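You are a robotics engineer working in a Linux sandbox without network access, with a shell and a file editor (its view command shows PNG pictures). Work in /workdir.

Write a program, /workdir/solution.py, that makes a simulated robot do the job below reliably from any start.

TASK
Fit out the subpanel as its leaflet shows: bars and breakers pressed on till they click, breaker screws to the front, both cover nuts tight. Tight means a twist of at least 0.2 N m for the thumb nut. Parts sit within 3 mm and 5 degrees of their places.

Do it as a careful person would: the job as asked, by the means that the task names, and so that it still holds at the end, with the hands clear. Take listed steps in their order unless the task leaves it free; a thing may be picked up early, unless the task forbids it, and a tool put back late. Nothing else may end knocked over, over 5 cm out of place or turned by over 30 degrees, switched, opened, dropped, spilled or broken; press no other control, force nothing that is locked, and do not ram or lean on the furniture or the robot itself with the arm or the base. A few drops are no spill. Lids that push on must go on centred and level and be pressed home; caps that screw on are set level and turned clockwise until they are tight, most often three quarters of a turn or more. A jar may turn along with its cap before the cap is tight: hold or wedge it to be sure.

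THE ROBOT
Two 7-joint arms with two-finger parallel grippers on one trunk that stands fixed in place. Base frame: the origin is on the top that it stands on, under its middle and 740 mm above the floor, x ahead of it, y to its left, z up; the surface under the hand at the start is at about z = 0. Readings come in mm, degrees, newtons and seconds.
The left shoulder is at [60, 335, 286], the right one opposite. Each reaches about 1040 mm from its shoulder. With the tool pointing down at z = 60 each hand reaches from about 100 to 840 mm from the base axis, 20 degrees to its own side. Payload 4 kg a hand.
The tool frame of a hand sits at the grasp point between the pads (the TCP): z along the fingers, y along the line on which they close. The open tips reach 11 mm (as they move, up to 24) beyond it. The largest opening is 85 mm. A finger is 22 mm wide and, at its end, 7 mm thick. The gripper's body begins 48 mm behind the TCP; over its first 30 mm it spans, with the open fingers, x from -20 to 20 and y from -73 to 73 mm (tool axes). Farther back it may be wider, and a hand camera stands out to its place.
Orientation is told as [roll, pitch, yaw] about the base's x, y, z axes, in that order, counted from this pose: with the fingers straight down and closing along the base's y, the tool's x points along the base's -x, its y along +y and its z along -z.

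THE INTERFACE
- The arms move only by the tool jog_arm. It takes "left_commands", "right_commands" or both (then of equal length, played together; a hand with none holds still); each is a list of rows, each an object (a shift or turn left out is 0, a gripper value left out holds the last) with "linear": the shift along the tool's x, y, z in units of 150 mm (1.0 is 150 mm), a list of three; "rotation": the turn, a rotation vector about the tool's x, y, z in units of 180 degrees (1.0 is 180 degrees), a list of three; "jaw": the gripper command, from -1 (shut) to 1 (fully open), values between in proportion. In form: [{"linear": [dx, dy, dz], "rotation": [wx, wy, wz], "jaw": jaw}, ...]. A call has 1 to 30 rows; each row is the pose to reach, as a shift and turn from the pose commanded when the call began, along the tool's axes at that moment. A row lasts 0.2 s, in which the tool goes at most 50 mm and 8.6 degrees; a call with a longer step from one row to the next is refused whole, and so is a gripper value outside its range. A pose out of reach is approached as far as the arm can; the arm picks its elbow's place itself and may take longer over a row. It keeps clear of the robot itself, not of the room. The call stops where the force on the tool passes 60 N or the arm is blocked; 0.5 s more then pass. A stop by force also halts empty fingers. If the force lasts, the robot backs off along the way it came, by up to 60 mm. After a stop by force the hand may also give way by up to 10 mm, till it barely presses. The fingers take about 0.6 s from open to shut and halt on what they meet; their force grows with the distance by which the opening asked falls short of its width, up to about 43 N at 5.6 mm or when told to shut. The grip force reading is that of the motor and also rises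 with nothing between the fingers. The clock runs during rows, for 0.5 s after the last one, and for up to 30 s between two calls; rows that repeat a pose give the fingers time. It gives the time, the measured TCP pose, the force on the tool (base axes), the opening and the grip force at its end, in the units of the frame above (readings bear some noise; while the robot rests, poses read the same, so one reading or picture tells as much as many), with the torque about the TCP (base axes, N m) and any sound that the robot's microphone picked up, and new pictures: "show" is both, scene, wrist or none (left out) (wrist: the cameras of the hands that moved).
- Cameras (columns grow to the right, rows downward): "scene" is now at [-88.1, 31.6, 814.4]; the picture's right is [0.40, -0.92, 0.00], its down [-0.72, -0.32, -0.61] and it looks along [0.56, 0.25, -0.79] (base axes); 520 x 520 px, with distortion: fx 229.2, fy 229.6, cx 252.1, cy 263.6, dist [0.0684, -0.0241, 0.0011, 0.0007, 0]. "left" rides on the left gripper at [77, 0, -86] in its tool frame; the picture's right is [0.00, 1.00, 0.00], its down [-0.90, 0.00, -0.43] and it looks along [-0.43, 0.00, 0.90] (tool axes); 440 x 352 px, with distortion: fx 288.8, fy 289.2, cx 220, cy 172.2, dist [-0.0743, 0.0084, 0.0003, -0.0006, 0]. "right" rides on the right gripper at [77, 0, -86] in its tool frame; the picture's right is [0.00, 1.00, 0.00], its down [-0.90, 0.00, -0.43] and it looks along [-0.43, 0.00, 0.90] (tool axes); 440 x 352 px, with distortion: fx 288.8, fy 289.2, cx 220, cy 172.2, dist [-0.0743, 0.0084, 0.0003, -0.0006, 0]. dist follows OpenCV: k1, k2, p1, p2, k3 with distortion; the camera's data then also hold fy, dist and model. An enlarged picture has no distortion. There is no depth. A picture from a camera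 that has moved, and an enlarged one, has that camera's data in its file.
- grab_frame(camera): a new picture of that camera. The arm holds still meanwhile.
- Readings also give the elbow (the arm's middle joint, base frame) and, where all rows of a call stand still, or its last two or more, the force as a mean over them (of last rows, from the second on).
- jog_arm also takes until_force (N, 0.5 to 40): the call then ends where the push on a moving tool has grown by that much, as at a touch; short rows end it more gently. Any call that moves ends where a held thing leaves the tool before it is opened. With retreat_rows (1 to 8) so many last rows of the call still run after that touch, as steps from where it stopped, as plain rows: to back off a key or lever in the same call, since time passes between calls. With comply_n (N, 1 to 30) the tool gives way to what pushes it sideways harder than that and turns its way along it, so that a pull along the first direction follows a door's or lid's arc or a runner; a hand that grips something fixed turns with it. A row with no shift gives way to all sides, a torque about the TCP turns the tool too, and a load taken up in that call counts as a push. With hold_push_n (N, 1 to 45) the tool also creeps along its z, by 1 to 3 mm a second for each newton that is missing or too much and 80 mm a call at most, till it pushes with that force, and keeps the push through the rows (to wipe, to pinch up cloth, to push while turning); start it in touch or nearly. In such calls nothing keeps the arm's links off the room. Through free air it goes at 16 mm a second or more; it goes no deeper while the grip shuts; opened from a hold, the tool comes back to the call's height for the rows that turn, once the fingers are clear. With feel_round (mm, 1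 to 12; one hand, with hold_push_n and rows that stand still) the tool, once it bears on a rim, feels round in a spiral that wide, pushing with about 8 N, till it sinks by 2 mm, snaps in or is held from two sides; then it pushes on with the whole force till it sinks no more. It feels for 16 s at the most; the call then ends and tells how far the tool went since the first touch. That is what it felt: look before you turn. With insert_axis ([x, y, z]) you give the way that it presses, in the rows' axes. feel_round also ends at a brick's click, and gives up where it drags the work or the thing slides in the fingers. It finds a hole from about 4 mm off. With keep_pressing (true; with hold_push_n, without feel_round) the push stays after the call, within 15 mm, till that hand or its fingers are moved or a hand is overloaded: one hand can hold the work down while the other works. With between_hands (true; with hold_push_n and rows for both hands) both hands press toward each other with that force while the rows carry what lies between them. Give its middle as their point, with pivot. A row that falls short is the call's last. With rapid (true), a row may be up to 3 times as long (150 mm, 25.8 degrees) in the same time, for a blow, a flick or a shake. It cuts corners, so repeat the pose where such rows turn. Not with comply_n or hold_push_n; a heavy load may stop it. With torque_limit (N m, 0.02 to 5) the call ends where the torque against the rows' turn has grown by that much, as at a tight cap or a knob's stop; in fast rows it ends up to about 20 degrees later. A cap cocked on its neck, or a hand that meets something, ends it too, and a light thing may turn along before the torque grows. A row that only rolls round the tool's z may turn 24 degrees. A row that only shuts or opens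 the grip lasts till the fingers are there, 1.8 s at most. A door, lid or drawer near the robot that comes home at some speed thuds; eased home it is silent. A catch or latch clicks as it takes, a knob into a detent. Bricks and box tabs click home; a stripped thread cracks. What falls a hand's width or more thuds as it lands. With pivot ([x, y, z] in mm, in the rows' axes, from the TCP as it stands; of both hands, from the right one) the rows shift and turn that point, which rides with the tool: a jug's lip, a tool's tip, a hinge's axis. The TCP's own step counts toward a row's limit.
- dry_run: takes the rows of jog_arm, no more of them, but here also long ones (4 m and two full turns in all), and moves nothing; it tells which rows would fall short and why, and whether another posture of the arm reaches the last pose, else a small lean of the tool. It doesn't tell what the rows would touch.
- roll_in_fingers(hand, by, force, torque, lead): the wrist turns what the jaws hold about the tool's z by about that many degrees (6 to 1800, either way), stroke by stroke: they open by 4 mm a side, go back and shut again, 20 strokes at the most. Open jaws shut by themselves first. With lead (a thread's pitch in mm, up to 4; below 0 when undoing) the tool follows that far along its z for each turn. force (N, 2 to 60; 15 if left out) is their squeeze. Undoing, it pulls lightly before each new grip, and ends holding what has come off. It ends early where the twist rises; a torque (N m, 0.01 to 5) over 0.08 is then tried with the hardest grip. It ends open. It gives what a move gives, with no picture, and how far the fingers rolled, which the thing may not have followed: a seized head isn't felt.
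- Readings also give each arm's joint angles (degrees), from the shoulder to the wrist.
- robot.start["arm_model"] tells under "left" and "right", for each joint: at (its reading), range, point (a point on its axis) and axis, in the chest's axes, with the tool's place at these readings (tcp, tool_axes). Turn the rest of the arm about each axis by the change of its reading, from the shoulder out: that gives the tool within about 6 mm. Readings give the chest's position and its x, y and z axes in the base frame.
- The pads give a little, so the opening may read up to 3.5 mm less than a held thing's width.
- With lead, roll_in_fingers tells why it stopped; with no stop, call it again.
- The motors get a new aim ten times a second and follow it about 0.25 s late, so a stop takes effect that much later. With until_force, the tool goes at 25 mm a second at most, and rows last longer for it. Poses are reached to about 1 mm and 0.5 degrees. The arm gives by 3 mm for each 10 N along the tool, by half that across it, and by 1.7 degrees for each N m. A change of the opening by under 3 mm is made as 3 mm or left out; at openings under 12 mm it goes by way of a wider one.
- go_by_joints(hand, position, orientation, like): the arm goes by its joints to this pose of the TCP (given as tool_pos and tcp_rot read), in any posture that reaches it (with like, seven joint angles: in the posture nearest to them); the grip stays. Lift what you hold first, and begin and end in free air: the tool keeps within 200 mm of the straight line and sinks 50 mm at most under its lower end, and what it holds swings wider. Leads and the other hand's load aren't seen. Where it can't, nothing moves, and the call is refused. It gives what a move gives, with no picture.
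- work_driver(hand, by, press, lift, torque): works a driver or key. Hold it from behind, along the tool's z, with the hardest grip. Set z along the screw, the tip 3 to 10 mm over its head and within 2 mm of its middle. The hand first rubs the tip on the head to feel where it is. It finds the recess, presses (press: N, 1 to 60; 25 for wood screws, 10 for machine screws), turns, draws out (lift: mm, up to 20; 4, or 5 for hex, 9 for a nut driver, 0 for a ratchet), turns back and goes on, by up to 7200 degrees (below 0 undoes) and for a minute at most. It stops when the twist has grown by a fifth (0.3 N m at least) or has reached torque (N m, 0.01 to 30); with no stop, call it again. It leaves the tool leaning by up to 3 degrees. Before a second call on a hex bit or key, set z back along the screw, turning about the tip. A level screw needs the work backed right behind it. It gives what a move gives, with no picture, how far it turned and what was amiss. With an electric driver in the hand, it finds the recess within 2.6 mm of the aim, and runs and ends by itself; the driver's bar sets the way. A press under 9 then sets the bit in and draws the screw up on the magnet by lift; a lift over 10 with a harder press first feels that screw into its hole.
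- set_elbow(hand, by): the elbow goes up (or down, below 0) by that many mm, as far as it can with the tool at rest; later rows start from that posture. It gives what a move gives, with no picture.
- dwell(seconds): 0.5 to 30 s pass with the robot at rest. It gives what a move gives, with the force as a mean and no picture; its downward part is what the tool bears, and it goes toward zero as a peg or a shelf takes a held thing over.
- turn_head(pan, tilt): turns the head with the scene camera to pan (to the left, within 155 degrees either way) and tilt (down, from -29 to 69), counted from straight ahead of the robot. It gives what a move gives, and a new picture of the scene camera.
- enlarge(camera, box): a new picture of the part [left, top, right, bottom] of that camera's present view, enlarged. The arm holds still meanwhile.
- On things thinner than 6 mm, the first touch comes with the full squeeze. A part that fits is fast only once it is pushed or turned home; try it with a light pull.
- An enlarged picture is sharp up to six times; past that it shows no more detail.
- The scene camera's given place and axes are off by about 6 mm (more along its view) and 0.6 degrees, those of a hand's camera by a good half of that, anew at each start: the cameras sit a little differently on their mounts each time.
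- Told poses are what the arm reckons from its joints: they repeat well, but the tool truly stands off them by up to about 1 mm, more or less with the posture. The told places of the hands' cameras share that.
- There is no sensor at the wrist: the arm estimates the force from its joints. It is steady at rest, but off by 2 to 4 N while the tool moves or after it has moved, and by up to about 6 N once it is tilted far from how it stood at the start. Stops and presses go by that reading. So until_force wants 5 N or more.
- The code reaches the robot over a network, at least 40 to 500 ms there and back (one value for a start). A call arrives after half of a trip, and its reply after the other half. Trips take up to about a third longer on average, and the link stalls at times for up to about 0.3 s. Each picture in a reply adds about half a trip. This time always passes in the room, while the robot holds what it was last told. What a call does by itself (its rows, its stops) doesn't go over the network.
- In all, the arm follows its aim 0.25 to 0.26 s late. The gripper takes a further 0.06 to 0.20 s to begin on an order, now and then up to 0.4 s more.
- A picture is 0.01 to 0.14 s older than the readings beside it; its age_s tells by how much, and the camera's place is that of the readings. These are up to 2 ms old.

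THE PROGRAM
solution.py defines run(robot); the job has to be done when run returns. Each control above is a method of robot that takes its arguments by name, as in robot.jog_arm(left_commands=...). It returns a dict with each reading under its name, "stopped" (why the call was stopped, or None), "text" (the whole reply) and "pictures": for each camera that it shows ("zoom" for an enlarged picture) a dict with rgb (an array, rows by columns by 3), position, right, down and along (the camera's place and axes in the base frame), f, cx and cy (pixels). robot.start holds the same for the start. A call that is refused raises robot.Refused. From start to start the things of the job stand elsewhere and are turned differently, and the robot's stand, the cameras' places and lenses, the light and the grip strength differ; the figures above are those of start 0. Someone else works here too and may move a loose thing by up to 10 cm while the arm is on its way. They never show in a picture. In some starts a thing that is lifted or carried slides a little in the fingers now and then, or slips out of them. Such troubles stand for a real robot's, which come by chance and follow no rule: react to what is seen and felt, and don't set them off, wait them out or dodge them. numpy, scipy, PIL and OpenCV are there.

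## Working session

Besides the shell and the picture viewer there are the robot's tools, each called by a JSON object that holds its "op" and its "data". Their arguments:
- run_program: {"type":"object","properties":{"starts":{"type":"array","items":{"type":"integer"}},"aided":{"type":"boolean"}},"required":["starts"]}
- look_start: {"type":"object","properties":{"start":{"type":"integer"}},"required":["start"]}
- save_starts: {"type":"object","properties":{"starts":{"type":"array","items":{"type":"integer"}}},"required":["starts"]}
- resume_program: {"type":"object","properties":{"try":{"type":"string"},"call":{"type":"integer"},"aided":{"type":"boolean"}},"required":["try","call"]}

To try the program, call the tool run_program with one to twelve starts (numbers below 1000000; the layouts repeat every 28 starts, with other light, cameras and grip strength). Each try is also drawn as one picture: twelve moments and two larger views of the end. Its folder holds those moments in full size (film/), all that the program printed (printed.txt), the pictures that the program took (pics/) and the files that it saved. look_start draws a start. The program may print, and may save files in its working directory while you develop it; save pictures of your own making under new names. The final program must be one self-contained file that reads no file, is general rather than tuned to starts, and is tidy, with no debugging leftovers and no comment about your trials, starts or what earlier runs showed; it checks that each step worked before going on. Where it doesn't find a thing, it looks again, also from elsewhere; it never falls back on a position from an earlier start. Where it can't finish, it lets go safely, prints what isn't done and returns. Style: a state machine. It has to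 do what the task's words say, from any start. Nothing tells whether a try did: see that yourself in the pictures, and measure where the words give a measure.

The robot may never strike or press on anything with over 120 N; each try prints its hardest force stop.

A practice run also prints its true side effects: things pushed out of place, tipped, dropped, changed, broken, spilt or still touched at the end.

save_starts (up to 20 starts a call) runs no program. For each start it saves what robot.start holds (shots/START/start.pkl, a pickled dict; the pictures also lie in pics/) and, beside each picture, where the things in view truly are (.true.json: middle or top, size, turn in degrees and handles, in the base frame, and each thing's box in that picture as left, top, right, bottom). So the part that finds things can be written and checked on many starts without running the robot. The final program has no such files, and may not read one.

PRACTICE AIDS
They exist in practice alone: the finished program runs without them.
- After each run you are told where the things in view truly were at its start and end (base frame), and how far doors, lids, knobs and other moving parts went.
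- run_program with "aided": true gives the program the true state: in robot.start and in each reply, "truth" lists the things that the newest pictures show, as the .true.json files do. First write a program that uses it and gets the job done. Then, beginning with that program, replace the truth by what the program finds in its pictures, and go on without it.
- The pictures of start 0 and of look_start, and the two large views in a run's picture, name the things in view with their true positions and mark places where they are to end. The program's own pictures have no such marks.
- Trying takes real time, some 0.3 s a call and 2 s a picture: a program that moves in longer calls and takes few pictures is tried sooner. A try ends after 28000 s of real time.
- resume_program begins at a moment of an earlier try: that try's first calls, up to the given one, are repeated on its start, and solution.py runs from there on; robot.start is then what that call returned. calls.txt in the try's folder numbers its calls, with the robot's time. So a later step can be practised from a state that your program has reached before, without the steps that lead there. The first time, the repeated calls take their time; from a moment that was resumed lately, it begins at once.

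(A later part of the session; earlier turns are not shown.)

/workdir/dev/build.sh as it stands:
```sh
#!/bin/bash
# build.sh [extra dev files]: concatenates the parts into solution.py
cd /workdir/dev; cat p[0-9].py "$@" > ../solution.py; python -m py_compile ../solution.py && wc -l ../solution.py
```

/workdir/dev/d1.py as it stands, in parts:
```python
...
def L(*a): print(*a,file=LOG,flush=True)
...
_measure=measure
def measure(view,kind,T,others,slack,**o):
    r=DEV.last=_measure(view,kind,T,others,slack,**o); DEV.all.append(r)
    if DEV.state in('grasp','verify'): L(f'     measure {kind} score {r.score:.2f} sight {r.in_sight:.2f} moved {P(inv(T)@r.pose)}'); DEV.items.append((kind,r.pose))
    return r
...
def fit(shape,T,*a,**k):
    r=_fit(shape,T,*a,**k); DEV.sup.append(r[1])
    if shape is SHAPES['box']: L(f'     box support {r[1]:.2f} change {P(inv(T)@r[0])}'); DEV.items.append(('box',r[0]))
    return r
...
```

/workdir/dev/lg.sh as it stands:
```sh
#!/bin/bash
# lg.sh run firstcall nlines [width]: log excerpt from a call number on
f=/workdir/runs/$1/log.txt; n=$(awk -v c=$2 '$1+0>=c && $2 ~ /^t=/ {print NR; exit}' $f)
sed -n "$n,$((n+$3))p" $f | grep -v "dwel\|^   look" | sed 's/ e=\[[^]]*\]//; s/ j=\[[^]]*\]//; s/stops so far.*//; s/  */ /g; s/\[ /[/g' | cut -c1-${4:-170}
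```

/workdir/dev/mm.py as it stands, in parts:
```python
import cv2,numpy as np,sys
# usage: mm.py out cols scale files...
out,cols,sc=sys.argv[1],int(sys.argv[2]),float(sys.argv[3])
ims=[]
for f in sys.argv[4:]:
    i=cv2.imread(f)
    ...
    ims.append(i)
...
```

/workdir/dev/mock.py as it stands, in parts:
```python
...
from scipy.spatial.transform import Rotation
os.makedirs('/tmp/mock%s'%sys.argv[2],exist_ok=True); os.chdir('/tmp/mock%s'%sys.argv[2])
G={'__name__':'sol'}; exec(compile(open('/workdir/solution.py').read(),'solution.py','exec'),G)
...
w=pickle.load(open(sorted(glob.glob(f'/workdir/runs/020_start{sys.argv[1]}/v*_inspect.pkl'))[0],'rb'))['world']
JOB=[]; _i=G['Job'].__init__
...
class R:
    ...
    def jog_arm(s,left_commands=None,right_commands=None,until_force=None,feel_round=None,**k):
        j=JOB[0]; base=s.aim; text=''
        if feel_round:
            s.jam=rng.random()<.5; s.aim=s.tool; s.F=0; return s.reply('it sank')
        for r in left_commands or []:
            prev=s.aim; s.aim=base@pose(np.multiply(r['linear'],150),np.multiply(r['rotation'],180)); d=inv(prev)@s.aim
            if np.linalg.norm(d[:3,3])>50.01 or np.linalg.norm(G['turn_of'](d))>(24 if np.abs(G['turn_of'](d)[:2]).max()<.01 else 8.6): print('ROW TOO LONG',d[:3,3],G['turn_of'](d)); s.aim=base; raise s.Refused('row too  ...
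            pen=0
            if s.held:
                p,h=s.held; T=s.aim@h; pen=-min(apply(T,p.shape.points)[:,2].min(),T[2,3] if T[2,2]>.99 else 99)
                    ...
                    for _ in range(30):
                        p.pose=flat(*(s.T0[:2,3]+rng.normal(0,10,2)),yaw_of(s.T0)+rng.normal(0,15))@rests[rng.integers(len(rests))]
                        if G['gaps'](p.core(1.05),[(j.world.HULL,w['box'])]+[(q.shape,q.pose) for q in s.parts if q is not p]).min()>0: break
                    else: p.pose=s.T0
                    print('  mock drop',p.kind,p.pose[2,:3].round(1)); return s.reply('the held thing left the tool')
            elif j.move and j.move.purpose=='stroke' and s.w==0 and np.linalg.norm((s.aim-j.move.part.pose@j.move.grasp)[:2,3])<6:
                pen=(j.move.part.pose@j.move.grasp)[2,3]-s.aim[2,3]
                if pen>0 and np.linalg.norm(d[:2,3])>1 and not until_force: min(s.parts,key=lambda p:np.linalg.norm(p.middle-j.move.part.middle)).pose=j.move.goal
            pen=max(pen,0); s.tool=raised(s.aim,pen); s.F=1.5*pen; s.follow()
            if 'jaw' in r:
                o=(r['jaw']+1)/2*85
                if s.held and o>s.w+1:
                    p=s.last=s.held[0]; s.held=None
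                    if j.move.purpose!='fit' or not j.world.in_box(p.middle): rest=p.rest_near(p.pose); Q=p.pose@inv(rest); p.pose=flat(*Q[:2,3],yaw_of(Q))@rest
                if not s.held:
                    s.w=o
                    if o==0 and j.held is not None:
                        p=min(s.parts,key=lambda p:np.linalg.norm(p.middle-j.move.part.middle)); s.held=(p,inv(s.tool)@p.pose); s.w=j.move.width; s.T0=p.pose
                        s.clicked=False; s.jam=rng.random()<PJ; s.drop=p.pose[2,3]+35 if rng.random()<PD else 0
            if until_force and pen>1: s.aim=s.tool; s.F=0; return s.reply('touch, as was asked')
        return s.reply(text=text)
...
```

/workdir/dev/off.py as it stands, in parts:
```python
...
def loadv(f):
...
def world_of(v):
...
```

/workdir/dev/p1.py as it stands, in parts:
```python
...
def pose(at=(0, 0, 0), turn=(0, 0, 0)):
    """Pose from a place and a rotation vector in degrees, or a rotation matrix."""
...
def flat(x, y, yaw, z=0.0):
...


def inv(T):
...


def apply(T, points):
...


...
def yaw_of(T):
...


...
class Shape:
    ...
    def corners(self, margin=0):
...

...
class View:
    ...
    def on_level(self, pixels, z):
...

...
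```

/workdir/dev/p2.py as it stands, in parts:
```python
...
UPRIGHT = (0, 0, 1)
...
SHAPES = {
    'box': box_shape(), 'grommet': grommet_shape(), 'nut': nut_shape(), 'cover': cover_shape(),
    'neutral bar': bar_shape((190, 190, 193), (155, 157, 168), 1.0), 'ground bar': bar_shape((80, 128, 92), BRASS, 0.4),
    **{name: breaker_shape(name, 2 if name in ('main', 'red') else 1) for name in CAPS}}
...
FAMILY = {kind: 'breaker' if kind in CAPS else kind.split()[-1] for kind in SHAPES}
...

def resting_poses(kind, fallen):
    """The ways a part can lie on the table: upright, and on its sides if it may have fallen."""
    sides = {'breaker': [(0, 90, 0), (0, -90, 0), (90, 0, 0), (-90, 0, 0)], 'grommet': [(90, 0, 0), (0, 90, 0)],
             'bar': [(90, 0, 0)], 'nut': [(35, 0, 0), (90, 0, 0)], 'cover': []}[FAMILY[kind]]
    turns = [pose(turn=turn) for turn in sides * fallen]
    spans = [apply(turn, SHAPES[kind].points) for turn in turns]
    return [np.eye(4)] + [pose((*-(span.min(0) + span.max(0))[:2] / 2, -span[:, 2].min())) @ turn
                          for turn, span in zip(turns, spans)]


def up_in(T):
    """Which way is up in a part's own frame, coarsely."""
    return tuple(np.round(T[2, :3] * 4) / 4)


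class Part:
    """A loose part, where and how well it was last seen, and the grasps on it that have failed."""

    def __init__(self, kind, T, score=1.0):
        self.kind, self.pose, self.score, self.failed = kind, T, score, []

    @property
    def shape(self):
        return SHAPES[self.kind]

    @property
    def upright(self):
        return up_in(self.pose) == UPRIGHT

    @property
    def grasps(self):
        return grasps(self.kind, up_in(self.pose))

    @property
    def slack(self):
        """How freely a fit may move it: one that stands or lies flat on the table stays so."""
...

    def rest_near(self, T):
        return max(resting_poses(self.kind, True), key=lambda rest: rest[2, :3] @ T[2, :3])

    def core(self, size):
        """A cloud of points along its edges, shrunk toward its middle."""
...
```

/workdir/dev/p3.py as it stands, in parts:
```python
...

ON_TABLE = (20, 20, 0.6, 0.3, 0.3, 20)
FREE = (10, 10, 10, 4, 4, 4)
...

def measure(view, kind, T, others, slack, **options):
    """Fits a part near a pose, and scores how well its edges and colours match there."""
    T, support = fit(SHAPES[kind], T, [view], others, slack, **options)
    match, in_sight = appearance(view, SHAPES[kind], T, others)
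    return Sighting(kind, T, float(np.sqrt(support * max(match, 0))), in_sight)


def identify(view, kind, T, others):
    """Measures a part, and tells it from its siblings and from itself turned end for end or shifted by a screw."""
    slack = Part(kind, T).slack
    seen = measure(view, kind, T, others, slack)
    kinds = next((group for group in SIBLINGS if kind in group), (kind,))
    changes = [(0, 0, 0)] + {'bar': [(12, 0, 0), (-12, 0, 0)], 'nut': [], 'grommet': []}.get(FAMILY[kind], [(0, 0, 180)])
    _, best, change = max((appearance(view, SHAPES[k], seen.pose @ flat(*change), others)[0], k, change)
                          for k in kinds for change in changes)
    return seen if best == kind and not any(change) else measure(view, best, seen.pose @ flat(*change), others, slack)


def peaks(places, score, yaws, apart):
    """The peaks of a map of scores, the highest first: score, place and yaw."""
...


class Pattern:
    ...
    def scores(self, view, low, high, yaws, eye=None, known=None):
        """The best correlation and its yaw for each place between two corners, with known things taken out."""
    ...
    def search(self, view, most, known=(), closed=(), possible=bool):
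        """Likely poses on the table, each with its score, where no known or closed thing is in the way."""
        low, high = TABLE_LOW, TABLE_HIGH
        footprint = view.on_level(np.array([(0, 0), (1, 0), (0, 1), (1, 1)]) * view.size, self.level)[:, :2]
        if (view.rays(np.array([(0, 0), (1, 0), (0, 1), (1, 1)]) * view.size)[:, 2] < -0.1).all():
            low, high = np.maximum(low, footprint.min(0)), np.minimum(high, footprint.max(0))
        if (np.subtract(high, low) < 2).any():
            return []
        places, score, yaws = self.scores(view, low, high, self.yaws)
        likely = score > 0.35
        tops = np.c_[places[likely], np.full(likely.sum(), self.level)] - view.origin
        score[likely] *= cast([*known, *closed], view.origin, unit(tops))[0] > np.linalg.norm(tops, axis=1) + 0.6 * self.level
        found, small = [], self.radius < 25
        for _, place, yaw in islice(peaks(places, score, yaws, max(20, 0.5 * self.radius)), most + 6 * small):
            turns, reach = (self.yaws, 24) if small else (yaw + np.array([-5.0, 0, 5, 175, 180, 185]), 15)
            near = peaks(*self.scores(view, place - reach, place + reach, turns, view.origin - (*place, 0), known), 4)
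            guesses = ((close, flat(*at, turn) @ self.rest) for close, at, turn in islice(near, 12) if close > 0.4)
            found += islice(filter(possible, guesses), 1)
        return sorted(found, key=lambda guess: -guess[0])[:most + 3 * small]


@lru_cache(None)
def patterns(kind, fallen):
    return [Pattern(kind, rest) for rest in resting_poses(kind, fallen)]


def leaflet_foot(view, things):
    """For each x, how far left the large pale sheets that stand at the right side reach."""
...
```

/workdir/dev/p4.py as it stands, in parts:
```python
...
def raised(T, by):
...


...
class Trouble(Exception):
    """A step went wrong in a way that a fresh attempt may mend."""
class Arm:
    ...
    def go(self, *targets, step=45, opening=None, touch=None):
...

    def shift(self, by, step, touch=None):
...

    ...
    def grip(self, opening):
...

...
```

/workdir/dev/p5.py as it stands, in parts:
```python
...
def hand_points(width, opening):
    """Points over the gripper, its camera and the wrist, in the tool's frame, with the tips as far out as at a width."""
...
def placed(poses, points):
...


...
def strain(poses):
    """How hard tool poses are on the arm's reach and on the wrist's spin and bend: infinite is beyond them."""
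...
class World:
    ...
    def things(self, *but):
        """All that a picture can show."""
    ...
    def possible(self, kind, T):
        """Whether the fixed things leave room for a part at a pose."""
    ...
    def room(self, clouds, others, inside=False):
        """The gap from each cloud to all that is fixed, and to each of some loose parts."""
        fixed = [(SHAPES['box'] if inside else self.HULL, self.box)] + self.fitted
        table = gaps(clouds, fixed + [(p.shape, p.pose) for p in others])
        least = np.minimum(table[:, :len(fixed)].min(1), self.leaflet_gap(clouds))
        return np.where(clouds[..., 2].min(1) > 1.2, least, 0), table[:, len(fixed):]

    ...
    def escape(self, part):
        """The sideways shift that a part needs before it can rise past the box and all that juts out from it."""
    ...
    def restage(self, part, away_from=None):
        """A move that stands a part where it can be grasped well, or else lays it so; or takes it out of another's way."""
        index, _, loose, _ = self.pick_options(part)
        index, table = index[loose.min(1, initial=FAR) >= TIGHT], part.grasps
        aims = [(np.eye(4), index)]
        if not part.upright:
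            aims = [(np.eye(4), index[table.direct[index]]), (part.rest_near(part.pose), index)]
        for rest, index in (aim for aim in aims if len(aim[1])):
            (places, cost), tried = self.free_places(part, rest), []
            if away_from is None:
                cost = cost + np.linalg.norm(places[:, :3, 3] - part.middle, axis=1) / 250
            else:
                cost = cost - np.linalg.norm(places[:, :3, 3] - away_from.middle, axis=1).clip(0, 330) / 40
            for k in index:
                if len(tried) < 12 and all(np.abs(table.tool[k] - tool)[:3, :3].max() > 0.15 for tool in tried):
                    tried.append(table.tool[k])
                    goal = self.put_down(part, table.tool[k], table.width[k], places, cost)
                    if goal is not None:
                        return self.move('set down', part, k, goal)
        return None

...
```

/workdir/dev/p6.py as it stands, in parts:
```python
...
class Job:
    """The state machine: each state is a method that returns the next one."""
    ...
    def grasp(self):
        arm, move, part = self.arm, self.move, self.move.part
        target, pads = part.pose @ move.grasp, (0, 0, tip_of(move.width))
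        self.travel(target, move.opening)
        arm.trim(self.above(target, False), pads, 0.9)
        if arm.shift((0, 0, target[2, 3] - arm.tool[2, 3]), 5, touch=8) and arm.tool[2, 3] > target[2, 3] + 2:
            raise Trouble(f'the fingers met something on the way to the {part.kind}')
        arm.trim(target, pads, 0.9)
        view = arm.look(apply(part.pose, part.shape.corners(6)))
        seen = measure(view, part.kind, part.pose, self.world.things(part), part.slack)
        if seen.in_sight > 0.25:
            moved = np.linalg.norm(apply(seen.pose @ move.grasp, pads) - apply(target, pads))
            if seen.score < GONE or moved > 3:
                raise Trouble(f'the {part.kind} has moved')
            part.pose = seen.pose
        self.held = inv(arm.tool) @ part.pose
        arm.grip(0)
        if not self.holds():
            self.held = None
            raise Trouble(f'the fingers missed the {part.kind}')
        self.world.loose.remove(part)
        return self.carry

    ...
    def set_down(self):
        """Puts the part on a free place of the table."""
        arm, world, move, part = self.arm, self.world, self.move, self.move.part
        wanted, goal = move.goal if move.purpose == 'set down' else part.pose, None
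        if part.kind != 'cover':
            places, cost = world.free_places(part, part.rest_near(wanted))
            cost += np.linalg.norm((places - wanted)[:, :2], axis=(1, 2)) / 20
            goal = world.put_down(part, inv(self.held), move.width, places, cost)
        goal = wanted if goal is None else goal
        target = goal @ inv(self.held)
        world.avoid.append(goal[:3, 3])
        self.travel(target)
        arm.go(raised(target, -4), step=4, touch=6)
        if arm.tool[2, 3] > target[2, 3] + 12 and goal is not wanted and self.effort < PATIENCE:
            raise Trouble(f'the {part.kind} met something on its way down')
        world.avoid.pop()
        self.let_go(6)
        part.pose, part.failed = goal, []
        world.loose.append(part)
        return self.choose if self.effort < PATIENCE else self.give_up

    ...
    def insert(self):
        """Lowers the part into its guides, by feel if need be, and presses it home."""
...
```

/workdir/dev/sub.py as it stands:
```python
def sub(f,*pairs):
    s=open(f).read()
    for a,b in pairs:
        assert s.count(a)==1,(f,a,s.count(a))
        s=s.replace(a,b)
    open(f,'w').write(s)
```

```bash
cd /workdir/dev && python - <<'E'
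from sub import sub
sub('p2.py',("""    @property
    def slack(self):
        \"\"\"How freely a fit may move it: one that stands or lies flat on the table stays so.\"\"\"
        low = apply(self.pose, self.shape.corners())[:, 2].min()
        return ON_TABLE if abs(low) < 2.5 and np.abs(self.pose[2, :3]).max() > 0.998 else FREE

""",""),
("""    def rest_near(self, T):
        return max(resting_poses(self.kind, True), key=lambda rest: rest[2, :3] @ T[2, :3])

""",""),
("""def up_in(T):""","""def rest_near(kind, T):
    return max(resting_poses(kind, True), key=lambda rest: rest[2, :3] @ T[2, :3])


def up_in(T):"""),
("def resting_poses(","@lru_cache(None)\ndef resting_poses("))
sub('p3.py',("ON_TABLE = (20, 20, 0.6, 0.3, 0.3, 20)","ON_TABLE = (20, 20, 0.4, 0.3, 0.3, 20)"),
("""def measure(view, kind, T, others, slack, **options):
    \"\"\"Fits a part near a pose, and scores how well its edges and colours match there.\"\"\"
    T, support = fit(SHAPES[kind], T, [view], others, slack, **options)
""","""def settled(kind, T):
    \"\"\"Where a fit should begin, and its slack: a part that rests on the table stays so.\"\"\"
    rest = rest_near(kind, T)
    place = T @ inv(rest)
    if abs(place[2, 3]) < 3 and place[2, 2] > 0.998:
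        return flat(*place[:2, 3], yaw_of(place)) @ rest, ON_TABLE
    return T, FREE


def measure(view, kind, T, others, slack=None):
    \"\"\"Fits a part near a pose, and scores how well its edges and colours match there.\"\"\"
    T, slack = settled(kind, T) if slack is None else (T, slack)
    T, support = fit(SHAPES[kind], T, [view], others, slack)
"""),
("""    slack = Part(kind, T).slack
    seen = measure(view, kind, T, others, slack)
""","""    seen = measure(view, kind, T, others)
"""),
("seen.pose @ flat(*change), others, slack)","seen.pose @ flat(*change), others)"))
sub('p5.py',("(part.rest_near(part.pose), index)","(rest_near(part.kind, part.pose), index)"),("clouds[..., 2].min(1) > 1.2, least, 0)","clouds[..., 2].min(1) > 0.7, least, 0)"))
sub('p6.py',("part.rest_near(wanted)","rest_near(part.kind, wanted)"),("self.world.things(part), part.slack)","self.world.things(part))"))
sub('d1.py',("def measure(view,kind,T,others,slack,**o):","def measure(view,kind,T,others,slack=None):"),("_measure(view,kind,T,others,slack,**o)","_measure(view,kind,T,others,slack)"))
sub('mock.py',("rest=p.rest_near(p.pose)","rest=G['rest_near'](p.kind,p.pose)"),
("            pen=max(pen,0); s.tool=raised(s.aim,pen);","            pen=max(pen,0); s.tool=raised(s.aim,pen)\n            if s.held and pen>0 and s.F>0: s.tool[:2,3]=xy\n            xy=s.tool[:2,3];"),
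("j=JOB[0]; base=s.aim; text=''","j=JOB[0]; base=s.aim; text=''; xy=s.tool[:2,3]"))
E
./build.sh d1.py; (timeout 570 python mock.py 1 1 0 0.15 > /tmp/a.txt 2>&1 & timeout 570 python mock.py 8 2 0.3 0.25 > /tmp/b.txt 2>&1; wait); tail -20 /tmp/a.txt; tail -40 /tmp/b.txt
```

```text
1744 ../solution.py
The subpanel is fitted out.
robot time 1106 real 284 cpu 287 views 110 calls 553
  mock drop neutral bar [0. 1. 0.]
[step 4 call 119 view 28] Trouble in carry: the held thing left the tool
  mock drop neutral bar [0. 0. 1.]
[step 4 call 139 view 32] Trouble in carry: the held thing left the tool
  mock drop main [ 0. -1.  0.]
[step 6 call 200 view 44] Trouble in carry: the held thing left the tool
  mock drop main [0. 1. 0.]
[step 6 call 212 view 47] Trouble in carry: the held thing left the tool
[step 6 call 278 view 68] Trouble in choose: no main was found that can be grasped
[step 6 call 341 view 89] Trouble in choose: no main was found that can be grasped
[step 6 call 406 view 110] Trouble in choose: no main was found that can be grasped
Not done: main, red, yellow, yellow, white, blue, white, yellow, blue, blue, yellow, blank, cover, nut, nut
robot time 810 real 496 cpu 490 views 110 calls 406
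```

```bash
cd /tmp; grep -n "take_in\|confirm\|plan\|TROUBLE" mock2/log.txt | sed -n '/main/p' | head -24 | cut -c1-220
```

```text
44:     take_in v006_survey 7.4s fallen=False new ['nut [482. 401.  -0.] 0 up1.0 s0.99', 'grommet [657. 404.   0.] 20 up1.0 s0.90', 'ground bar [595. 323.  -0.] 166 up1.0 s0.87', 'neutral bar [467. 330.  -0.] -4 up1.0 s0
45:     take_in v007_survey 5.9s fallen=False new ['nut [408. 433.  -0.] 0 up1.0 s0.99', 'cover [268. 270.   0.] 86 up1.0 s0.96'] gone [] missing {'grommet': 1, 'main': 1, 'red': 1, 'yellow': 4, 'white': 2, 'blue': 3, 'b
46:     take_in v008_survey 5.5s fallen=False new ['blue [749. 265.  -0.] 4 up1.0 s0.91', 'yellow [797. 360.  -0.] -0 up1.0 s0.88', 'main [789. 158.  -0.] 9 up1.0 s0.87', 'grommet [702. 349.   0.] 36 up1.0 s0.83'] gone [
359:     plan fit main [790.  157.1  -0.2] yaw 8 w 44/58 spin 8 lean [  2.1 -14.8] to [663.3 193. ]
364:     confirm main [790.  157.1] -> main score 0.80 sight 1.00 moved [ 0.3 -0.8 -0.2][-0.   0.1  0.1] True 
367:     plan fit main [790.4 156.4  -0.3] yaw 8 w 44/58 spin 8 lean [  2.  -14.7] to [663.3 193. ]
384:     take_in v045_search 5.8s fallen=True new ['main [798. 107.  37.] -15 up-0.0 s0.72'] gone [] missing {}
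386:     plan set down main [798.  107.2  37.4] yaw -15 w 58/72 spin -15 lean [ -7.7 -28.9] to [804.2 145. ]
390:     confirm main [798.  107.2] -> main score 0.77 sight 1.00 moved [ 1.9  0.1 -1.8][-0.1 -0.   0. ] True 
393:     plan set down main [799.4 105.   37.3] yaw -15 w 58/72 spin -15 lean [ -7.8 -28.8] to [804.2 145. ]
410:     take_in v048_search 5.1s fallen=True new [] gone [] missing {'main': 1}
414:     take_in v049_search 3.3s fallen=True new [] gone [] missing {'main': 1}
418:     take_in v050_search 4.2s fallen=True new [] gone [] missing {'main': 1}
422:     take_in v051_search 4.0s fallen=True new [] gone [] missing {'main': 1}
426:     take_in v052_search 3.2s fallen=True new [] gone [] missing {'main': 1}
431:     take_in v053_search 4.3s fallen=True new [] gone [] missing {'main': 1}
435:     take_in v054_search 2.8s fallen=True new [] gone [] missing {'main': 1}
440:     take_in v055_search 5.6s fallen=True new [] gone [] missing {'main': 1}
444:     take_in v056_search 3.3s fallen=True new [] gone [] missing {'main': 1}
448:     take_in v057_search 2.8s fallen=True new [] gone [] missing {'main': 1}
452:     take_in v058_search 3.3s fallen=True new [] gone [] missing {'main': 1}
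456:     take_in v059_search 3.3s fallen=True new [] gone [] missing {'main': 1}
460:     take_in v060_search 5.7s fallen=True new [] gone [] missing {'main': 1}
464:     take_in v061_search 2.6s fallen=True new [] gone [] missing {'main': 1}
```

```bash
cd /workdir/dev; python mm.py /tmp/m.png 2 0.8 /tmp/mock2/v045_search.jpg /tmp/mock2/v048_search.jpg; cat > /tmp/d.py <<'E'
import sys; sys.path.insert(0,'/workdir/dev')
from off import *
v=loadv('/tmp/mock2/v048'); w=world_of(v); known=w.things()
for p in patterns('main',True):
    g=p.search(v,3,known,[],lambda g:w.possible('main',g[1]))
    print(up_in(p.rest),round(p.level),[(round(s,2),T[:3,3].round(),round(identify(v,'main',T,known).score,2)) for s,T in g])
E
python /tmp/d.py
```

```text
(np.float64(0.0), np.float64(0.0), np.float64(1.0)) 58 []
(np.float64(-1.0), np.float64(0.0), np.float64(0.0)) 37 []
(np.float64(1.0), np.float64(0.0), np.float64(0.0)) 37 []
(np.float64(0.0), np.float64(1.0), np.float64(0.0)) 75 []
(np.float64(0.0), np.float64(-1.0), np.float64(0.0)) 75 []
```

View /tmp/m.png

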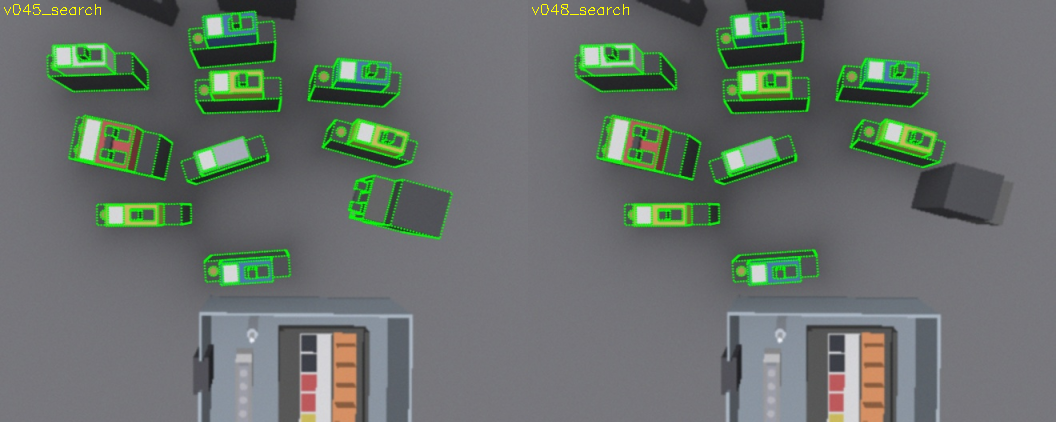

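```bash
cd /workdir/dev; cat > /tmp/d.py <<'E'
import sys; sys.path.insert(0,'/workdir/dev')
from off import *
v=loadv('/tmp/mock2/v048'); w=world_of(v); known=w.things()
p=patterns('main',True)[3]
places,score,yaws=p.scores(v,(700,50),(900,200),p.yaws)
print(v.on_level(np.array([[365.,160]]),75))
for s,pl,y in islice(peaks(places,score.copy(),yaws,20),8): print(round(s,2),pl,y, [(round(a,2),b,c) for a,b,c in islice(peaks(*p.scores(v,pl-15,pl+15,y+np.array([-5.0,0,5,175,180,185]),v.origin-(*pl,0),known),4),1)])
print(w.leaflet_foot[330:360])
E
python /tmp/d.py
```

```text
[[659.15 117.24  75.  ]]
0.38 [733. 155.] 0.0 []
0.37 [733. 200.] 178.22184905967217 []
0.36 [733. 176.] 0.0 []
[62. 62. 62. 62. 62. 62. 62. 62. 64. 64. 64. 64. 64. 64. 64. 64. 64. 64. 66. 66. 66. 66. 66. 66. 66. 66. 66. 66. 68. 68.]
```

```bash
cd /workdir/dev; sed -i "s#os.makedirs('/tmp/mock#os.system('rm -rf /tmp/mock%s'%sys.argv[2]); os.makedirs('/tmp/mock#" mock.py; sed -i "s#/tmp/mock2/v048'#/tmp/mock2/v048_search.pkl'#" /tmp/d.py; cat >> /tmp/d.py <<'E'
for p in patterns('main',True):
    g=p.search(v,3,known,[],lambda g:w.possible('main',g[1]))
    print(np.array(up_in(p.rest)),round(p.level),[(round(float(s),2),apply(T,(0,0,20)).round(),round(yaw_of(T)),round(identify(v,'main',T,known).score,2)) for s,T in g])
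E
python /tmp/d.py
```

```text
[[816.28 113.16  75.  ]]
0.55 [830.5 131. ] 73.38546725986501 [(np.float32(0.45), array([832., 116.]), np.float64(73.38546725986501))]
0.5 [812.5 120.5] 345.96005993936365 [(np.float32(0.57), array([814. , 105.5]), np.float64(340.96005993936365))]
0.46 [806.5 140. ] 251.60731631953718 [(np.float32(0.46), array([803.5, 125. ]), np.float64(246.60731631953718))]
0.41 [823.  102.5] 94.35274361982644 [(np.float32(0.56), array([829., 107.]), np.float64(89.35274361982644))]
0.41 [886.  183.5] 209.6727635996143 []
0.4 [826.  150.5] 146.77093451973002 [(np.float32(0.45), array([827.5, 135.5]), np.float64(151.77093451973002))]
0.36 [799. 101.] 262.0909544995179 [(np.float32(0.67), array([802., 110.]), np.float64(257.0909544995179))]
[62. 62. 62. 62. 62. 62. 62. 62. 64. 64. 64. 64. 64. 64. 64. 64. 64. 64. 66. 66. 66. 66. 66. 66. 66. 66. 66. 66. 68. 68.]
[0. 0. 1.] 58 []
[-1.  0.  0.] 37 [(0.64, array([814.,  90.,  19.]), -14, 0.43), (0.53, array([812.,  92.,  19.]), 163, 0.29)]
[1. 0. 0.] 37 [(0.64, array([814.,  90.,  19.]), 168, 0.43), (0.51, array([813.,  91.,  19.]), -14, 0.29)]
[0. 1. 0.] 75 [(0.45, array([820., 120.,  37.]), 73, 0.35)]
[ 0. -1.  0.] 75 [(0.45, array([820., 120.,  37.]), -108, 0.35)]
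```

```bash
cd /workdir/dev; python - <<'E'
from sub import sub
sub('p3.py',("found, small = [], self.radius < 25\n","found, vague = [], self.radius < 25 or up_in(self.rest) != UPRIGHT\n"),
("most + 6 * small):","most + 6 * vague):"),("(self.yaws, 24) if small else","(self.yaws, 24) if vague else"),("[:most + 3 * small]","[:most + 3 * vague]"))
E
time python /tmp/d.py | tail -5
cat > d2.py <<'E'


# ================================================================ development: forced drops
_rng=np.random.default_rng(int(_time.time()*1000)%100000); _dropped=set(); _carry=Job.carry
def carry(self):
    m,arm=self.move,self.arm; key=len(self.steps); fam=FAMILY[m.part.kind]
    if key not in _dropped and m.part.upright and _rng.random()<{'breaker':.45,'grommet':.5,'bar':.8,'nut':.7,'cover':.5}[fam]:
        _dropped.add(key); DEV.state='carry'; arm.shift((0,0,2),2)
        if self.world.escape(m.part).any(): arm.shift(self.world.escape(m.part),2)
        arm.shift((0,0,_rng.uniform(30,45)),15)
        a=0 if fam=='cover' else _rng.choice([-1,1])*_rng.uniform(0,{'breaker':22,'bar':45,'grommet':30,'nut':25}[fam])
        axis=m.part.pose[:3,1 if fam=='breaker' else 0]; c=arm.aim[:3,3]
        T=pose(c,a*axis)@pose(-c)@arm.aim
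        if self.world.room(placed(T,hand_points(m.width,m.width+12)),[p for p in self.world.loose])[0][0]>5 and np.isfinite(strain(T)): arm.go(T,step=10)
        else: a=0
        arm.grip(m.width+12); arm.grip(m.width+12)
        L(f'FORCED DROP {m.part.kind} tilt {a:.0f}'); print(f'[drop {m.part.kind} tilt {a:.0f} call {DEV.calls} view {DEV.n}]',end=' ')
        raise Trouble('forced')
    return _carry(self)
carry.__name__='carry'; Job.carry=carry
E
./build.sh d1.py; (timeout 400 python mock.py 2 1 0 0.1 > /tmp/a.txt 2>&1; tail /tmp/a.txt)
```

```text
[0. 0. 1.] 58 []
[-1.  0.  0.] 37 [(0.63, array([814.,  91.,  19.]), -17, 0.43), (0.6, array([810.,  92.,  19.]), -17, 0.26)]
[1. 0. 0.] 37 [(0.64, array([814.,  90.,  19.]), 168, 0.43), (0.61, array([810.,  91.,  19.]), 168, 0.39)]
[0. 1. 0.] 75 [(0.83, array([816., 111.,  37.]), -14, 0.88), (0.65, array([818., 112.,  37.]), 73, 0.56), (0.61, array([816., 115.,  37.]), -108, 0.28)]
[ 0. -1.  0.] 75 [(0.8, array([817., 112.,  37.]), 168, 0.88), (0.65, array([818., 113.,  37.]), -108, 0.56), (0.63, array([817., 114.,  37.]), 73, 0.47)]
1744 ../solution.py
The subpanel is fitted out.
robot time 1224 real 207 cpu 289 views 125 calls 612
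real	0m17.010s
user	0m16.752s
sys	0m0.247s
```

{"op": "run_program", "data": {"starts": [0,1,8,9]}}

```text
start 0: the program ran to its end; ended at 210 s after 100 calls; force stops 0; side effects: none; picture: runs/025_start0/film.png
truly, at the start (base frame, mm): cable grommet middle [610.0, 326.0, 14.0], turned 166.0 degrees; cable grommet middle [665.0, 412.0, 14.0], turned 178.0 degrees; cable grommet middle [610.0, 439.0, 14.0], turned -169.0 degrees; subpanel cover middle [249.0, 231.0, 12.0], turned -92.0 degrees; neutral bar middle [467.0, 355.0, 12.0], turned -176.0 degrees; ground bar middle [622.0, 373.0, 12.0], turned 175.0 degrees; main breaker middle [736.0, 127.0, 34.0], turned -177.0 degrees; red double breaker middle [835.0, 385.0, 34.0], turned -166.0 degrees; yellow breaker middle [912.0, 273.0, 34.0], turned 155.0 degrees; yellow breaker middle [727.0, 325.0, 34.0], turned -178.0 degrees; white breaker middle [978.0, 160.0, 34.0], turned 176.0 degrees; blue breaker middle [799.0, 250.0, 34.0], turned -174.0 degrees; white breaker middle [907.0, 392.0, 34.0], turned -171.0 degrees; yellow breaker middle [824.0, 123.0, 34.0], turned 163.0 degrees; blue breaker middle [979.0, 265.0, 34.0], turned 152.0 degrees; blue breaker middle [923.0, 104.0, 34.0], turned 149.0 degrees
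truly, at the end (base frame, mm): cable grommet middle [610.0, 326.0, 14.0], turned 166.0 degrees; cable grommet middle [550.0, 303.0, 42.0], turned -180.0 degrees; cable grommet middle [660.0, 303.0, 42.0], turned -180.0 degrees; subpanel cover middle [249.0, 231.0, 12.0], turned -92.0 degrees; neutral bar middle [467.0, 355.0, 12.0], turned -176.0 degrees; ground bar middle [622.0, 373.0, 12.0], turned 175.0 degrees; main breaker middle [736.0, 127.0, 34.0], turned -177.0 degrees; red double breaker middle [835.0, 385.0, 34.0], turned -166.0 degrees; yellow breaker middle [912.0, 273.0, 34.0], turned 155.0 degrees; yellow breaker middle [727.0, 325.0, 34.0], turned -178.0 degrees; white breaker middle [978.0, 160.0, 34.0], turned 176.0 degrees; blue breaker middle [799.0, 250.0, 34.0], turned -174.0 degrees; white breaker middle [907.0, 392.0, 34.0], turned -171.0 degrees; yellow breaker middle [824.0, 123.0, 34.0], turned 163.0 degrees; blue breaker middle [979.0, 265.0, 34.0], turned 152.0 degrees; blue breaker middle [923.0, 104.0, 34.0], turned 149.0 degrees
[step 3 call 91 view 22] Trouble in grasp: the fingers missed the grommet
[step 3 call 99 view 24] Trouble in grasp: the fingers missed the grommet
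[step 3 call 100 view 24] Trouble in choose: no grommet was found that can be grasped
[step 3 call 100 view 24] Trouble in choose: no grommet was found that can be grasped
[step 3 call 100 view 24] Trouble in choose: no grommet was found that can be grasped
Not done: grommet, neutral bar, ground bar, main, red, yellow, yellow, white, blue, white, yellow, blue, blue, yellow, blank, cover, nut, nut
robot time 210 real 266 cpu 54 views 24 calls 100

start 1: the program ran to its end; ended at 1510 s after 646 calls; force stops 0; side effects: none; picture: runs/025_start1/film.png
truly, at the start (base frame, mm): cable grommet middle [704.0, 420.0, 14.0], turned -152.0 degrees; cable grommet middle [710.0, 363.0, 14.0], turned 177.0 degrees; cable grommet middle [530.0, 434.0, 14.0], turned -166.0 degrees; subpanel cover middle [237.0, 252.0, 12.0], turned -80.0 degrees; neutral bar middle [432.0, 329.0, 12.0], turned 178.0 degrees; ground bar middle [607.0, 341.0, 12.0], turned -175.0 degrees; main breaker middle [779.0, 113.0, 34.0], turned -172.0 degrees; red double breaker middle [848.0, 375.0, 34.0], turned 171.0 degrees; yellow breaker middle [914.0, 279.0, 34.0], turned -167.0 degrees; yellow breaker middle [766.0, 374.0, 34.0], turned -164.0 degrees; white breaker middle [963.0, 111.0, 34.0], turned -151.0 degrees; blue breaker middle [772.0, 255.0, 34.0], turned -157.0 degrees; white breaker middle [901.0, 377.0, 34.0], turned -177.0 degrees; yellow breaker middle [853.0, 154.0, 34.0], turned -172.0 degrees; blue breaker middle [975.0, 271.0, 34.0], turned 152.0 degrees; blue breaker middle [894.0, 136.0, 34.0], turned 179.0 degrees
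truly, at the end (base frame, mm): cable grommet middle [551.0, 304.0, 42.0], turned 180.0 degrees; cable grommet middle [441.0, 303.0, 42.0], turned -180.0 degrees; cable grommet middle [660.0, 304.0, 42.0], turned -180.0 degrees; subpanel cover middle [551.0, 216.0, 68.0], turned 180.0 degrees; neutral bar middle [615.0, 268.0, 34.0], turned -180.0 degrees; ground bar middle [485.0, 268.0, 34.0], turned 180.0 degrees; main breaker middle [664.0, 193.0, 48.0], turned 180.0 degrees; red double breaker middle [626.0, 193.0, 48.0], turned -180.0 degrees; yellow breaker middle [502.0, 193.0, 48.0], turned 180.0 degrees; yellow breaker middle [598.0, 193.0, 48.0], turned 180.0 degrees; white breaker middle [522.0, 193.0, 48.0], turned 180.0 degrees; blue breaker middle [541.0, 193.0, 48.0], turned 180.0 degrees; white breaker middle [560.0, 193.0, 48.0], turned -180.0 degrees; yellow breaker middle [579.0, 193.0, 48.0], turned 180.0 degrees; blue breaker middle [464.0, 193.0, 48.0], turned 180.0 degrees; blue breaker middle [483.0, 193.0, 48.0], turned -180.0 degrees
[step 5 call 165 view 35] Trouble in carry: stopped in row 5 (left hand): the held thing left the tool; the commanded pose is now the measured one
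[step 12 call 334 view 66] Trouble in carry: stopped in row 5 (left hand): the held thing left the tool; the commanded pose is now the measured one
[step 15 call 451 view 87] Trouble in carry: stopped in row 6 (left hand): the held thing left the tool; the commanded pose is now the measured one
[step 15 call 462 view 90] Trouble in carry: stopped in row 4 (left hand): the held thing left the tool; the commanded pose is now the measured one
The subpanel is fitted out.
robot time 1510 real 1495 cpu 136 views 124 calls 646

start 8: the program ran to its end; ended at 1377 s after 586 calls; force stops 0; side effects: none; picture: runs/025_start8/film.png
truly, at the start (base frame, mm): cable grommet middle [699.0, 352.0, 14.0], turned -144.0 degrees; cable grommet middle [656.0, 406.0, 14.0], turned -158.0 degrees; cable grommet middle [532.0, 435.0, 14.0], turned -169.0 degrees; subpanel cover middle [269.0, 269.0, 12.0], turned -94.0 degrees; neutral bar middle [467.0, 330.0, 12.0], turned 177.0 degrees; ground bar middle [596.0, 325.0, 12.0], turned 167.0 degrees; main breaker middle [793.0, 152.0, 34.0], turned -171.0 degrees; red double breaker middle [857.0, 381.0, 34.0], turned 171.0 degrees; yellow breaker middle [910.0, 269.0, 34.0], turned -177.0 degrees; yellow breaker middle [799.0, 356.0, 34.0], turned -180.0 degrees; white breaker middle [1007.0, 253.0, 34.0], turned 173.0 degrees; blue breaker middle [751.0, 263.0, 34.0], turned -175.0 degrees; white breaker middle [931.0, 400.0, 34.0], turned -178.0 degrees; yellow breaker middle [865.0, 152.0, 34.0], turned 165.0 degrees; blue breaker middle [958.0, 275.0, 34.0], turned -174.0 degrees; blue breaker middle [920.0, 164.0, 34.0], turned 175.0 degrees
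truly, at the end (base frame, mm): cable grommet middle [440.0, 303.0, 42.0], turned -180.0 degrees; cable grommet middle [550.0, 303.0, 42.0], turned -180.0 degrees; cable grommet middle [660.0, 303.0, 42.0], turned 180.0 degrees; subpanel cover middle [551.0, 214.0, 68.0], turned -180.0 degrees; neutral bar middle [615.0, 268.0, 34.0], turned -180.0 degrees; ground bar middle [485.0, 268.0, 34.0], turned 0.0 degrees; main breaker middle [664.0, 193.0, 48.0], turned 180.0 degrees; red double breaker middle [626.0, 193.0, 48.0], turned 180.0 degrees; yellow breaker middle [502.0, 193.0, 48.0], turned 180.0 degrees; yellow breaker middle [598.0, 193.0, 48.0], turned 180.0 degrees; white breaker middle [522.0, 193.0, 48.0], turned 180.0 degrees; blue breaker middle [541.0, 193.0, 48.0], turned 180.0 degrees; white breaker middle [560.0, 193.0, 48.0], turned 180.0 degrees; yellow breaker middle [579.0, 193.0, 48.0], turned 180.0 degrees; blue breaker middle [464.0, 193.0, 48.0], turned 180.0 degrees; blue breaker middle [483.0, 193.0, 48.0], turned -180.0 degrees
The subpanel is fitted out.
robot time 1377 real 1411 cpu 91 views 109 calls 586

start 9: the program ran to its end; ended at 1482 s after 588 calls; force stops 0; side effects: none; picture: runs/025_start9/film.png
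truly, at the start (base frame, mm): cable grommet middle [699.0, 400.0, 14.0], turned -161.0 degrees; cable grommet middle [700.0, 361.0, 14.0], turned 174.0 degrees; cable grommet middle [617.0, 431.0, 14.0], turned -153.0 degrees; subpanel cover middle [268.0, 271.0, 12.0], turned -96.0 degrees; neutral bar middle [460.0, 327.0, 12.0], turned 177.0 degrees; ground bar middle [605.0, 340.0, 12.0], turned -171.0 degrees; main breaker middle [782.0, 160.0, 34.0], turned 174.0 degrees; red double breaker middle [842.0, 362.0, 34.0], turned 166.0 degrees; yellow breaker middle [908.0, 246.0, 34.0], turned 169.0 degrees; yellow breaker middle [753.0, 373.0, 34.0], turned -161.0 degrees; white breaker middle [1019.0, 201.0, 34.0], turned -162.0 degrees; blue breaker middle [761.0, 278.0, 34.0], turned -148.0 degrees; white breaker middle [901.0, 362.0, 34.0], turned -178.0 degrees; yellow breaker middle [859.0, 167.0, 34.0], turned -176.0 degrees; blue breaker middle [958.0, 263.0, 34.0], turned -175.0 degrees; blue breaker middle [925.0, 150.0, 34.0], turned 179.0 degrees
truly, at the end (base frame, mm): cable grommet middle [440.0, 303.0, 42.0], turned -180.0 degrees; cable grommet middle [661.0, 303.0, 42.0], turned 180.0 degrees; subpanel cover middle [551.0, 214.0, 68.0], turned -180.0 degrees; neutral bar middle [615.0, 268.0, 34.0], turned 180.0 degrees; ground bar middle [485.0, 268.0, 34.0], turned 180.0 degrees; main breaker middle [664.0, 193.0, 48.0], turned 180.0 degrees; red double breaker middle [626.0, 193.0, 48.0], turned 180.0 degrees; yellow breaker middle [502.0, 193.0, 48.0], turned -180.0 degrees; yellow breaker middle [598.0, 193.0, 48.0], turned 180.0 degrees; white breaker middle [522.0, 193.0, 48.0], turned -180.0 degrees; blue breaker middle [541.0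, 193.0, 48.0], turned -180.0 degrees; white breaker middle [560.0, 193.0, 48.0], turned 180.0 degrees; yellow breaker middle [579.0, 193.0, 48.0], turned 180.0 degrees; blue breaker middle [464.0, 193.0, 48.0], turned 180.0 degrees; blue breaker middle [483.0, 193.0, 48.0], turned -180.0 degrees; yellow breaker middle [445.0, 193.0, 48.0], turned -180.0 degrees
[step 6 call 182 view 39] Trouble in carry: stopped in row 5 (left hand): the held thing left the tool; the commanded pose is now the measured one
[step 19 call 527 view 104] Trouble in grasp: the nut has moved
The subpanel is fitted out.
robot time 1482 real 1473 cpu 117 views 115 calls 588
```

```bash
cd /workdir; dev/lg.sh 025_start0 82 42 190; grep -n "plan.*ground" runs/025_start8/log.txt | cut -c1-170
```

```text
 82 t=175 jog_4 p=[550.5 301.8 116.4] s=0 l=[-0. -1.] F=[0.9 -3.4 -2.2] w=21.4 g=0.2 
verify [grommet #2] t=175 effort=2
 83 t=177 jog_2 p=[550.7 301.7 116.6] s=0 l=[-0. -1.] F=[0.8 -3.4 -2.3] w=85.1 g=0.1 
 measure grommet score 0.72 sight 0.92 moved [0.2 -0.3 0.2][0.2 0.4 0. ]
 measure grommet score 0.73 sight 0.92 moved [0.2 -0.3 -4.6][0.1 0.5 0. ]
choose [grommet #3] t=177 effort=0
 plan set down grommet [367. 255.5 0. ] yaw 90 w 32/46 spin 0 lean [0. -0.1] to [386. 404.1]
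inspect [grommet #3] t=177 effort=1
 85 t=180 jog_7 p=[364.1 253.5 115.4] s=0 l=[-0. -1.] F=[1.3 -1. 0.3] w=85.1 g=0.1 
 confirm grommet [367. 255.5] -> grommet score 0.13 sight 0.42 moved [0.2 -3.2 -0. ][0.1 -0. 0.7] False 
 take_in v021_inspect 1.4s fallen=False new [] gone [] missing {}
choose [grommet #3] t=180 effort=1
 plan set down grommet [367. 255.5 0. ] yaw 90 w 32/46 spin 0 lean [0. -0.1] to [386. 404.1]
grasp [grommet #3] t=180 effort=2
 87 t=185 jog_2 p=[364.4 253.6 115.3] s=0 l=[-0. -0.] F=[1.3 -1. 0.4] w=46.5 g=0.0 
 88 t=186 jog_2T p=[363.2 255.9 117. ] s=0 l=[-0. -0.] F=[1.7 -1.3 2.3] w=46.5 g=0.1 
 89 t=190 jog_18T p=[363.1 255.1 34.5] s=0 l=[-0. 0.] F=[0.7 0.6 0.7] w=46.5 g=0.0 
 measure grommet score 0.00 sight 0.00 moved [0. 0. -0.][0.1 -0. -0. ]
 91 t=192 jog_2 p=[363.3 255.1 34.7] s=0 l=[-0. -0.] F=[0.7 0.6 0.7] w=0.0 g=33.7 
 TROUBLE the fingers missed the grommet
recover [grommet #3] t=192 effort=5
 92 t=194 jog_6 p=[363.1 255.2 117.2] s=0 l=[-0. -0.] F=[1.2 -0.8 -1.2] w=0.0 g=34.1 
search [grommet #3] t=194 effort=5
choose [grommet #3] t=194 effort=5
 plan set down grommet [367. 255.5 0. ] yaw 90 w 32/46 spin 0 lean [-0. 14.9] to [386. 404.1]
inspect [grommet #3] t=194 effort=6
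 93 t=196 jog_3 p=[360.9 255.5 119.3] s=0 l=[-0. 15.] F=[1.9 -0.2 0.6] w=84.8 g=0.1 
 take_in v023_inspect 1.1s fallen=False new [] gone [] missing {}
choose [grommet #3] t=196 effort=6
 plan set down grommet [367. 255.5 0. ] yaw 90 w 32/46 spin 0 lean [-0. 14.9] to [386. 404.1]
grasp [grommet #3] t=196 effort=7
 95 t=200 jog_2 p=[360.8 255.5 119.3] s=0 l=[-0. 15.] F=[1.9 -0.2 0.7] w=45.9 g=0.1 
 96 t=205 jog_18T p=[361.1 255.7 35. ] s=0 l=[-0. 15.] F=[1.1 -1.8 1.8] w=45.9 g=0.1 
 97 t=206 jog_2T p=[360.2 255.5 36.6] s=0 l=[-0. 15.] F=[0.6 -2.6 1.4] w=45.9 g=0.0 
 measure grommet score 0.00 sight 0.00 moved [0. 0. -0.][0.1 -0. -0. ]
 99 t=208 jog_2 p=[360.7 255.4 37.1] s=0 l=[-0. 15.] F=[0.9 -0.2 -0.3] w=0.0 g=34.5 
 TROUBLE the fingers missed the grommet
recover [grommet #3] t=208 effort=10
252:     plan stroke ground bar [596.7 324.8   0.1] yaw 166 w 0/0 spin 90 lean [-0.  0.] to [597.  359.4]
259:     plan set down ground bar [596.1 325.7   0.1] yaw 166 w 9/17 spin -14 lean [ -3.7 -14.5] to [603.5 404.2]
279:     plan fit ground bar [603.5 404.2  -0.9] yaw -45 w 15/29 spin -45 lean [-0.3  0.1] to [485.4 269.3]
287:     plan fit ground bar [602.  403.8   0.1] yaw -45 w 15/29 spin -45 lean [-0.1  0. ] to [485.4 269.3]
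```

```bash
cd /workdir; grep -n "take_in\|confirm" runs/025_start0/log.txt | head -24 | sed 's/\. / /g; s/up1.0//g' | cut -c1-420; ls runs/025_start0/*.jpg | head -14; python dev/mm.py /tmp/m.png 2 0.9 runs/025_start0/v021*.jpg runs/025_start0/v004*.jpg runs/025_start0/v002*.jpg runs/025_start0/v007*.jpg
```

```text
46:     take_in v006_survey 9.6s fallen=False new ['nut [376 345   0.] -0  s0.84', 'nut [462 407  -0.] 0  s0.84', 'grommet [665 410  -0.] -1  s0.83', 'ground bar [621 371   0.] 174  s0.82', 'grommet [609 438  -0.] 11  s0.76', 'neutral bar [466 354   0.] -177  s0.70', 'grommet [608 328   0.] 2  s0.62'] gone [] missing {'main': 1, 'red': 1, 'yellow': 4, 'white': 2, 'blue': 3, 'blank': 1, 'cover': 1}
47:     take_in v007_survey 7.5s fallen=False new ['cover [247 231   0.] 88  s0.91', 'grommet [367 255   0.] 90  s0.70'] gone ['grommet [608 328   0.] 2  s0.62'] missing {'main': 1, 'red': 1, 'yellow': 4, 'white': 2, 'blue': 3, 'blank': 1}
48:     confirm neutral bar [466.6 353.6] -> neutral bar score 0.67 sight 0.73 moved [ 0.8 -2.3  0 ][ 0.1 -0  -0.8] False 
49:     take_in v008_survey 6.8s fallen=False new ['yellow [821 121  -0.] -17  s0.90', 'blue [797 249   0.] 5  s0.84', 'yellow [726 323   0.] 2  s0.78', 'main [733 125  -0.] 3  s0.71'] gone [] missing {'red': 1, 'yellow': 2, 'white': 2, 'blue': 2, 'blank': 1}
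50:     take_in v009_survey 5.2s fallen=False new ['blue [978 263  -0.] -28  s0.91', 'blue [920 102  -0.] -31  s0.87', 'yellow [984 387  -0.] 16  s0.87', 'white [906 390  -0.] 8  s0.87', 'white [976 159  -0.] -5  s0.86', 'yellow [910 271  -0.] -25  s0.86', 'red [834 383   0.] 14  s0.76', 'blank [847 285   0.] -7  s0.71'] gone [] missing {}
51:     take_in v010_survey 2.4s fallen=False new [] gone [] missing {}
58:     confirm grommet [609.4 437.7] -> grommet score 0.88 sight 1.00 moved [-0.6 -0   0 ][-0.2  0.1 -0.4] True 
59:     take_in v011_inspect 1.1s fallen=False new [] gone [] missing {}
102:     confirm grommet [664  409.8] -> grommet score 0.91 sight 1.00 moved [-0.1  0.9 -0.1][-0.1  0  -0.1] True 
103:     take_in v016_inspect 1.1s fallen=False new [] gone [] missing {}
145:     confirm grommet [367  255.5] -> grommet score 0.13 sight 0.42 moved [ 0.2 -3.2 -0 ][ 0.1 -0   0.7] False 
146:     take_in v021_inspect 1.4s fallen=False new [] gone [] missing {}
165:     take_in v023_inspect 1.1s fallen=False new [] gone [] missing {}
runs/025_start0/v001_find_box.jpg
runs/025_start0/v002_find_box.jpg
runs/025_start0/v003_find_box.jpg
runs/025_start0/v004_find_box.jpg
runs/025_start0/v005_find_box.jpg
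runs/025_start0/v006_survey.jpg
runs/025_start0/v007_survey.jpg
runs/025_start0/v008_survey.jpg
runs/025_start0/v009_survey.jpg
runs/025_start0/v010_survey.jpg
runs/025_start0/v011_inspect.jpg
runs/025_start0/v012_grasp.jpg
runs/025_start0/v013_carry.jpg
runs/025_start0/v014_align.jpg
```

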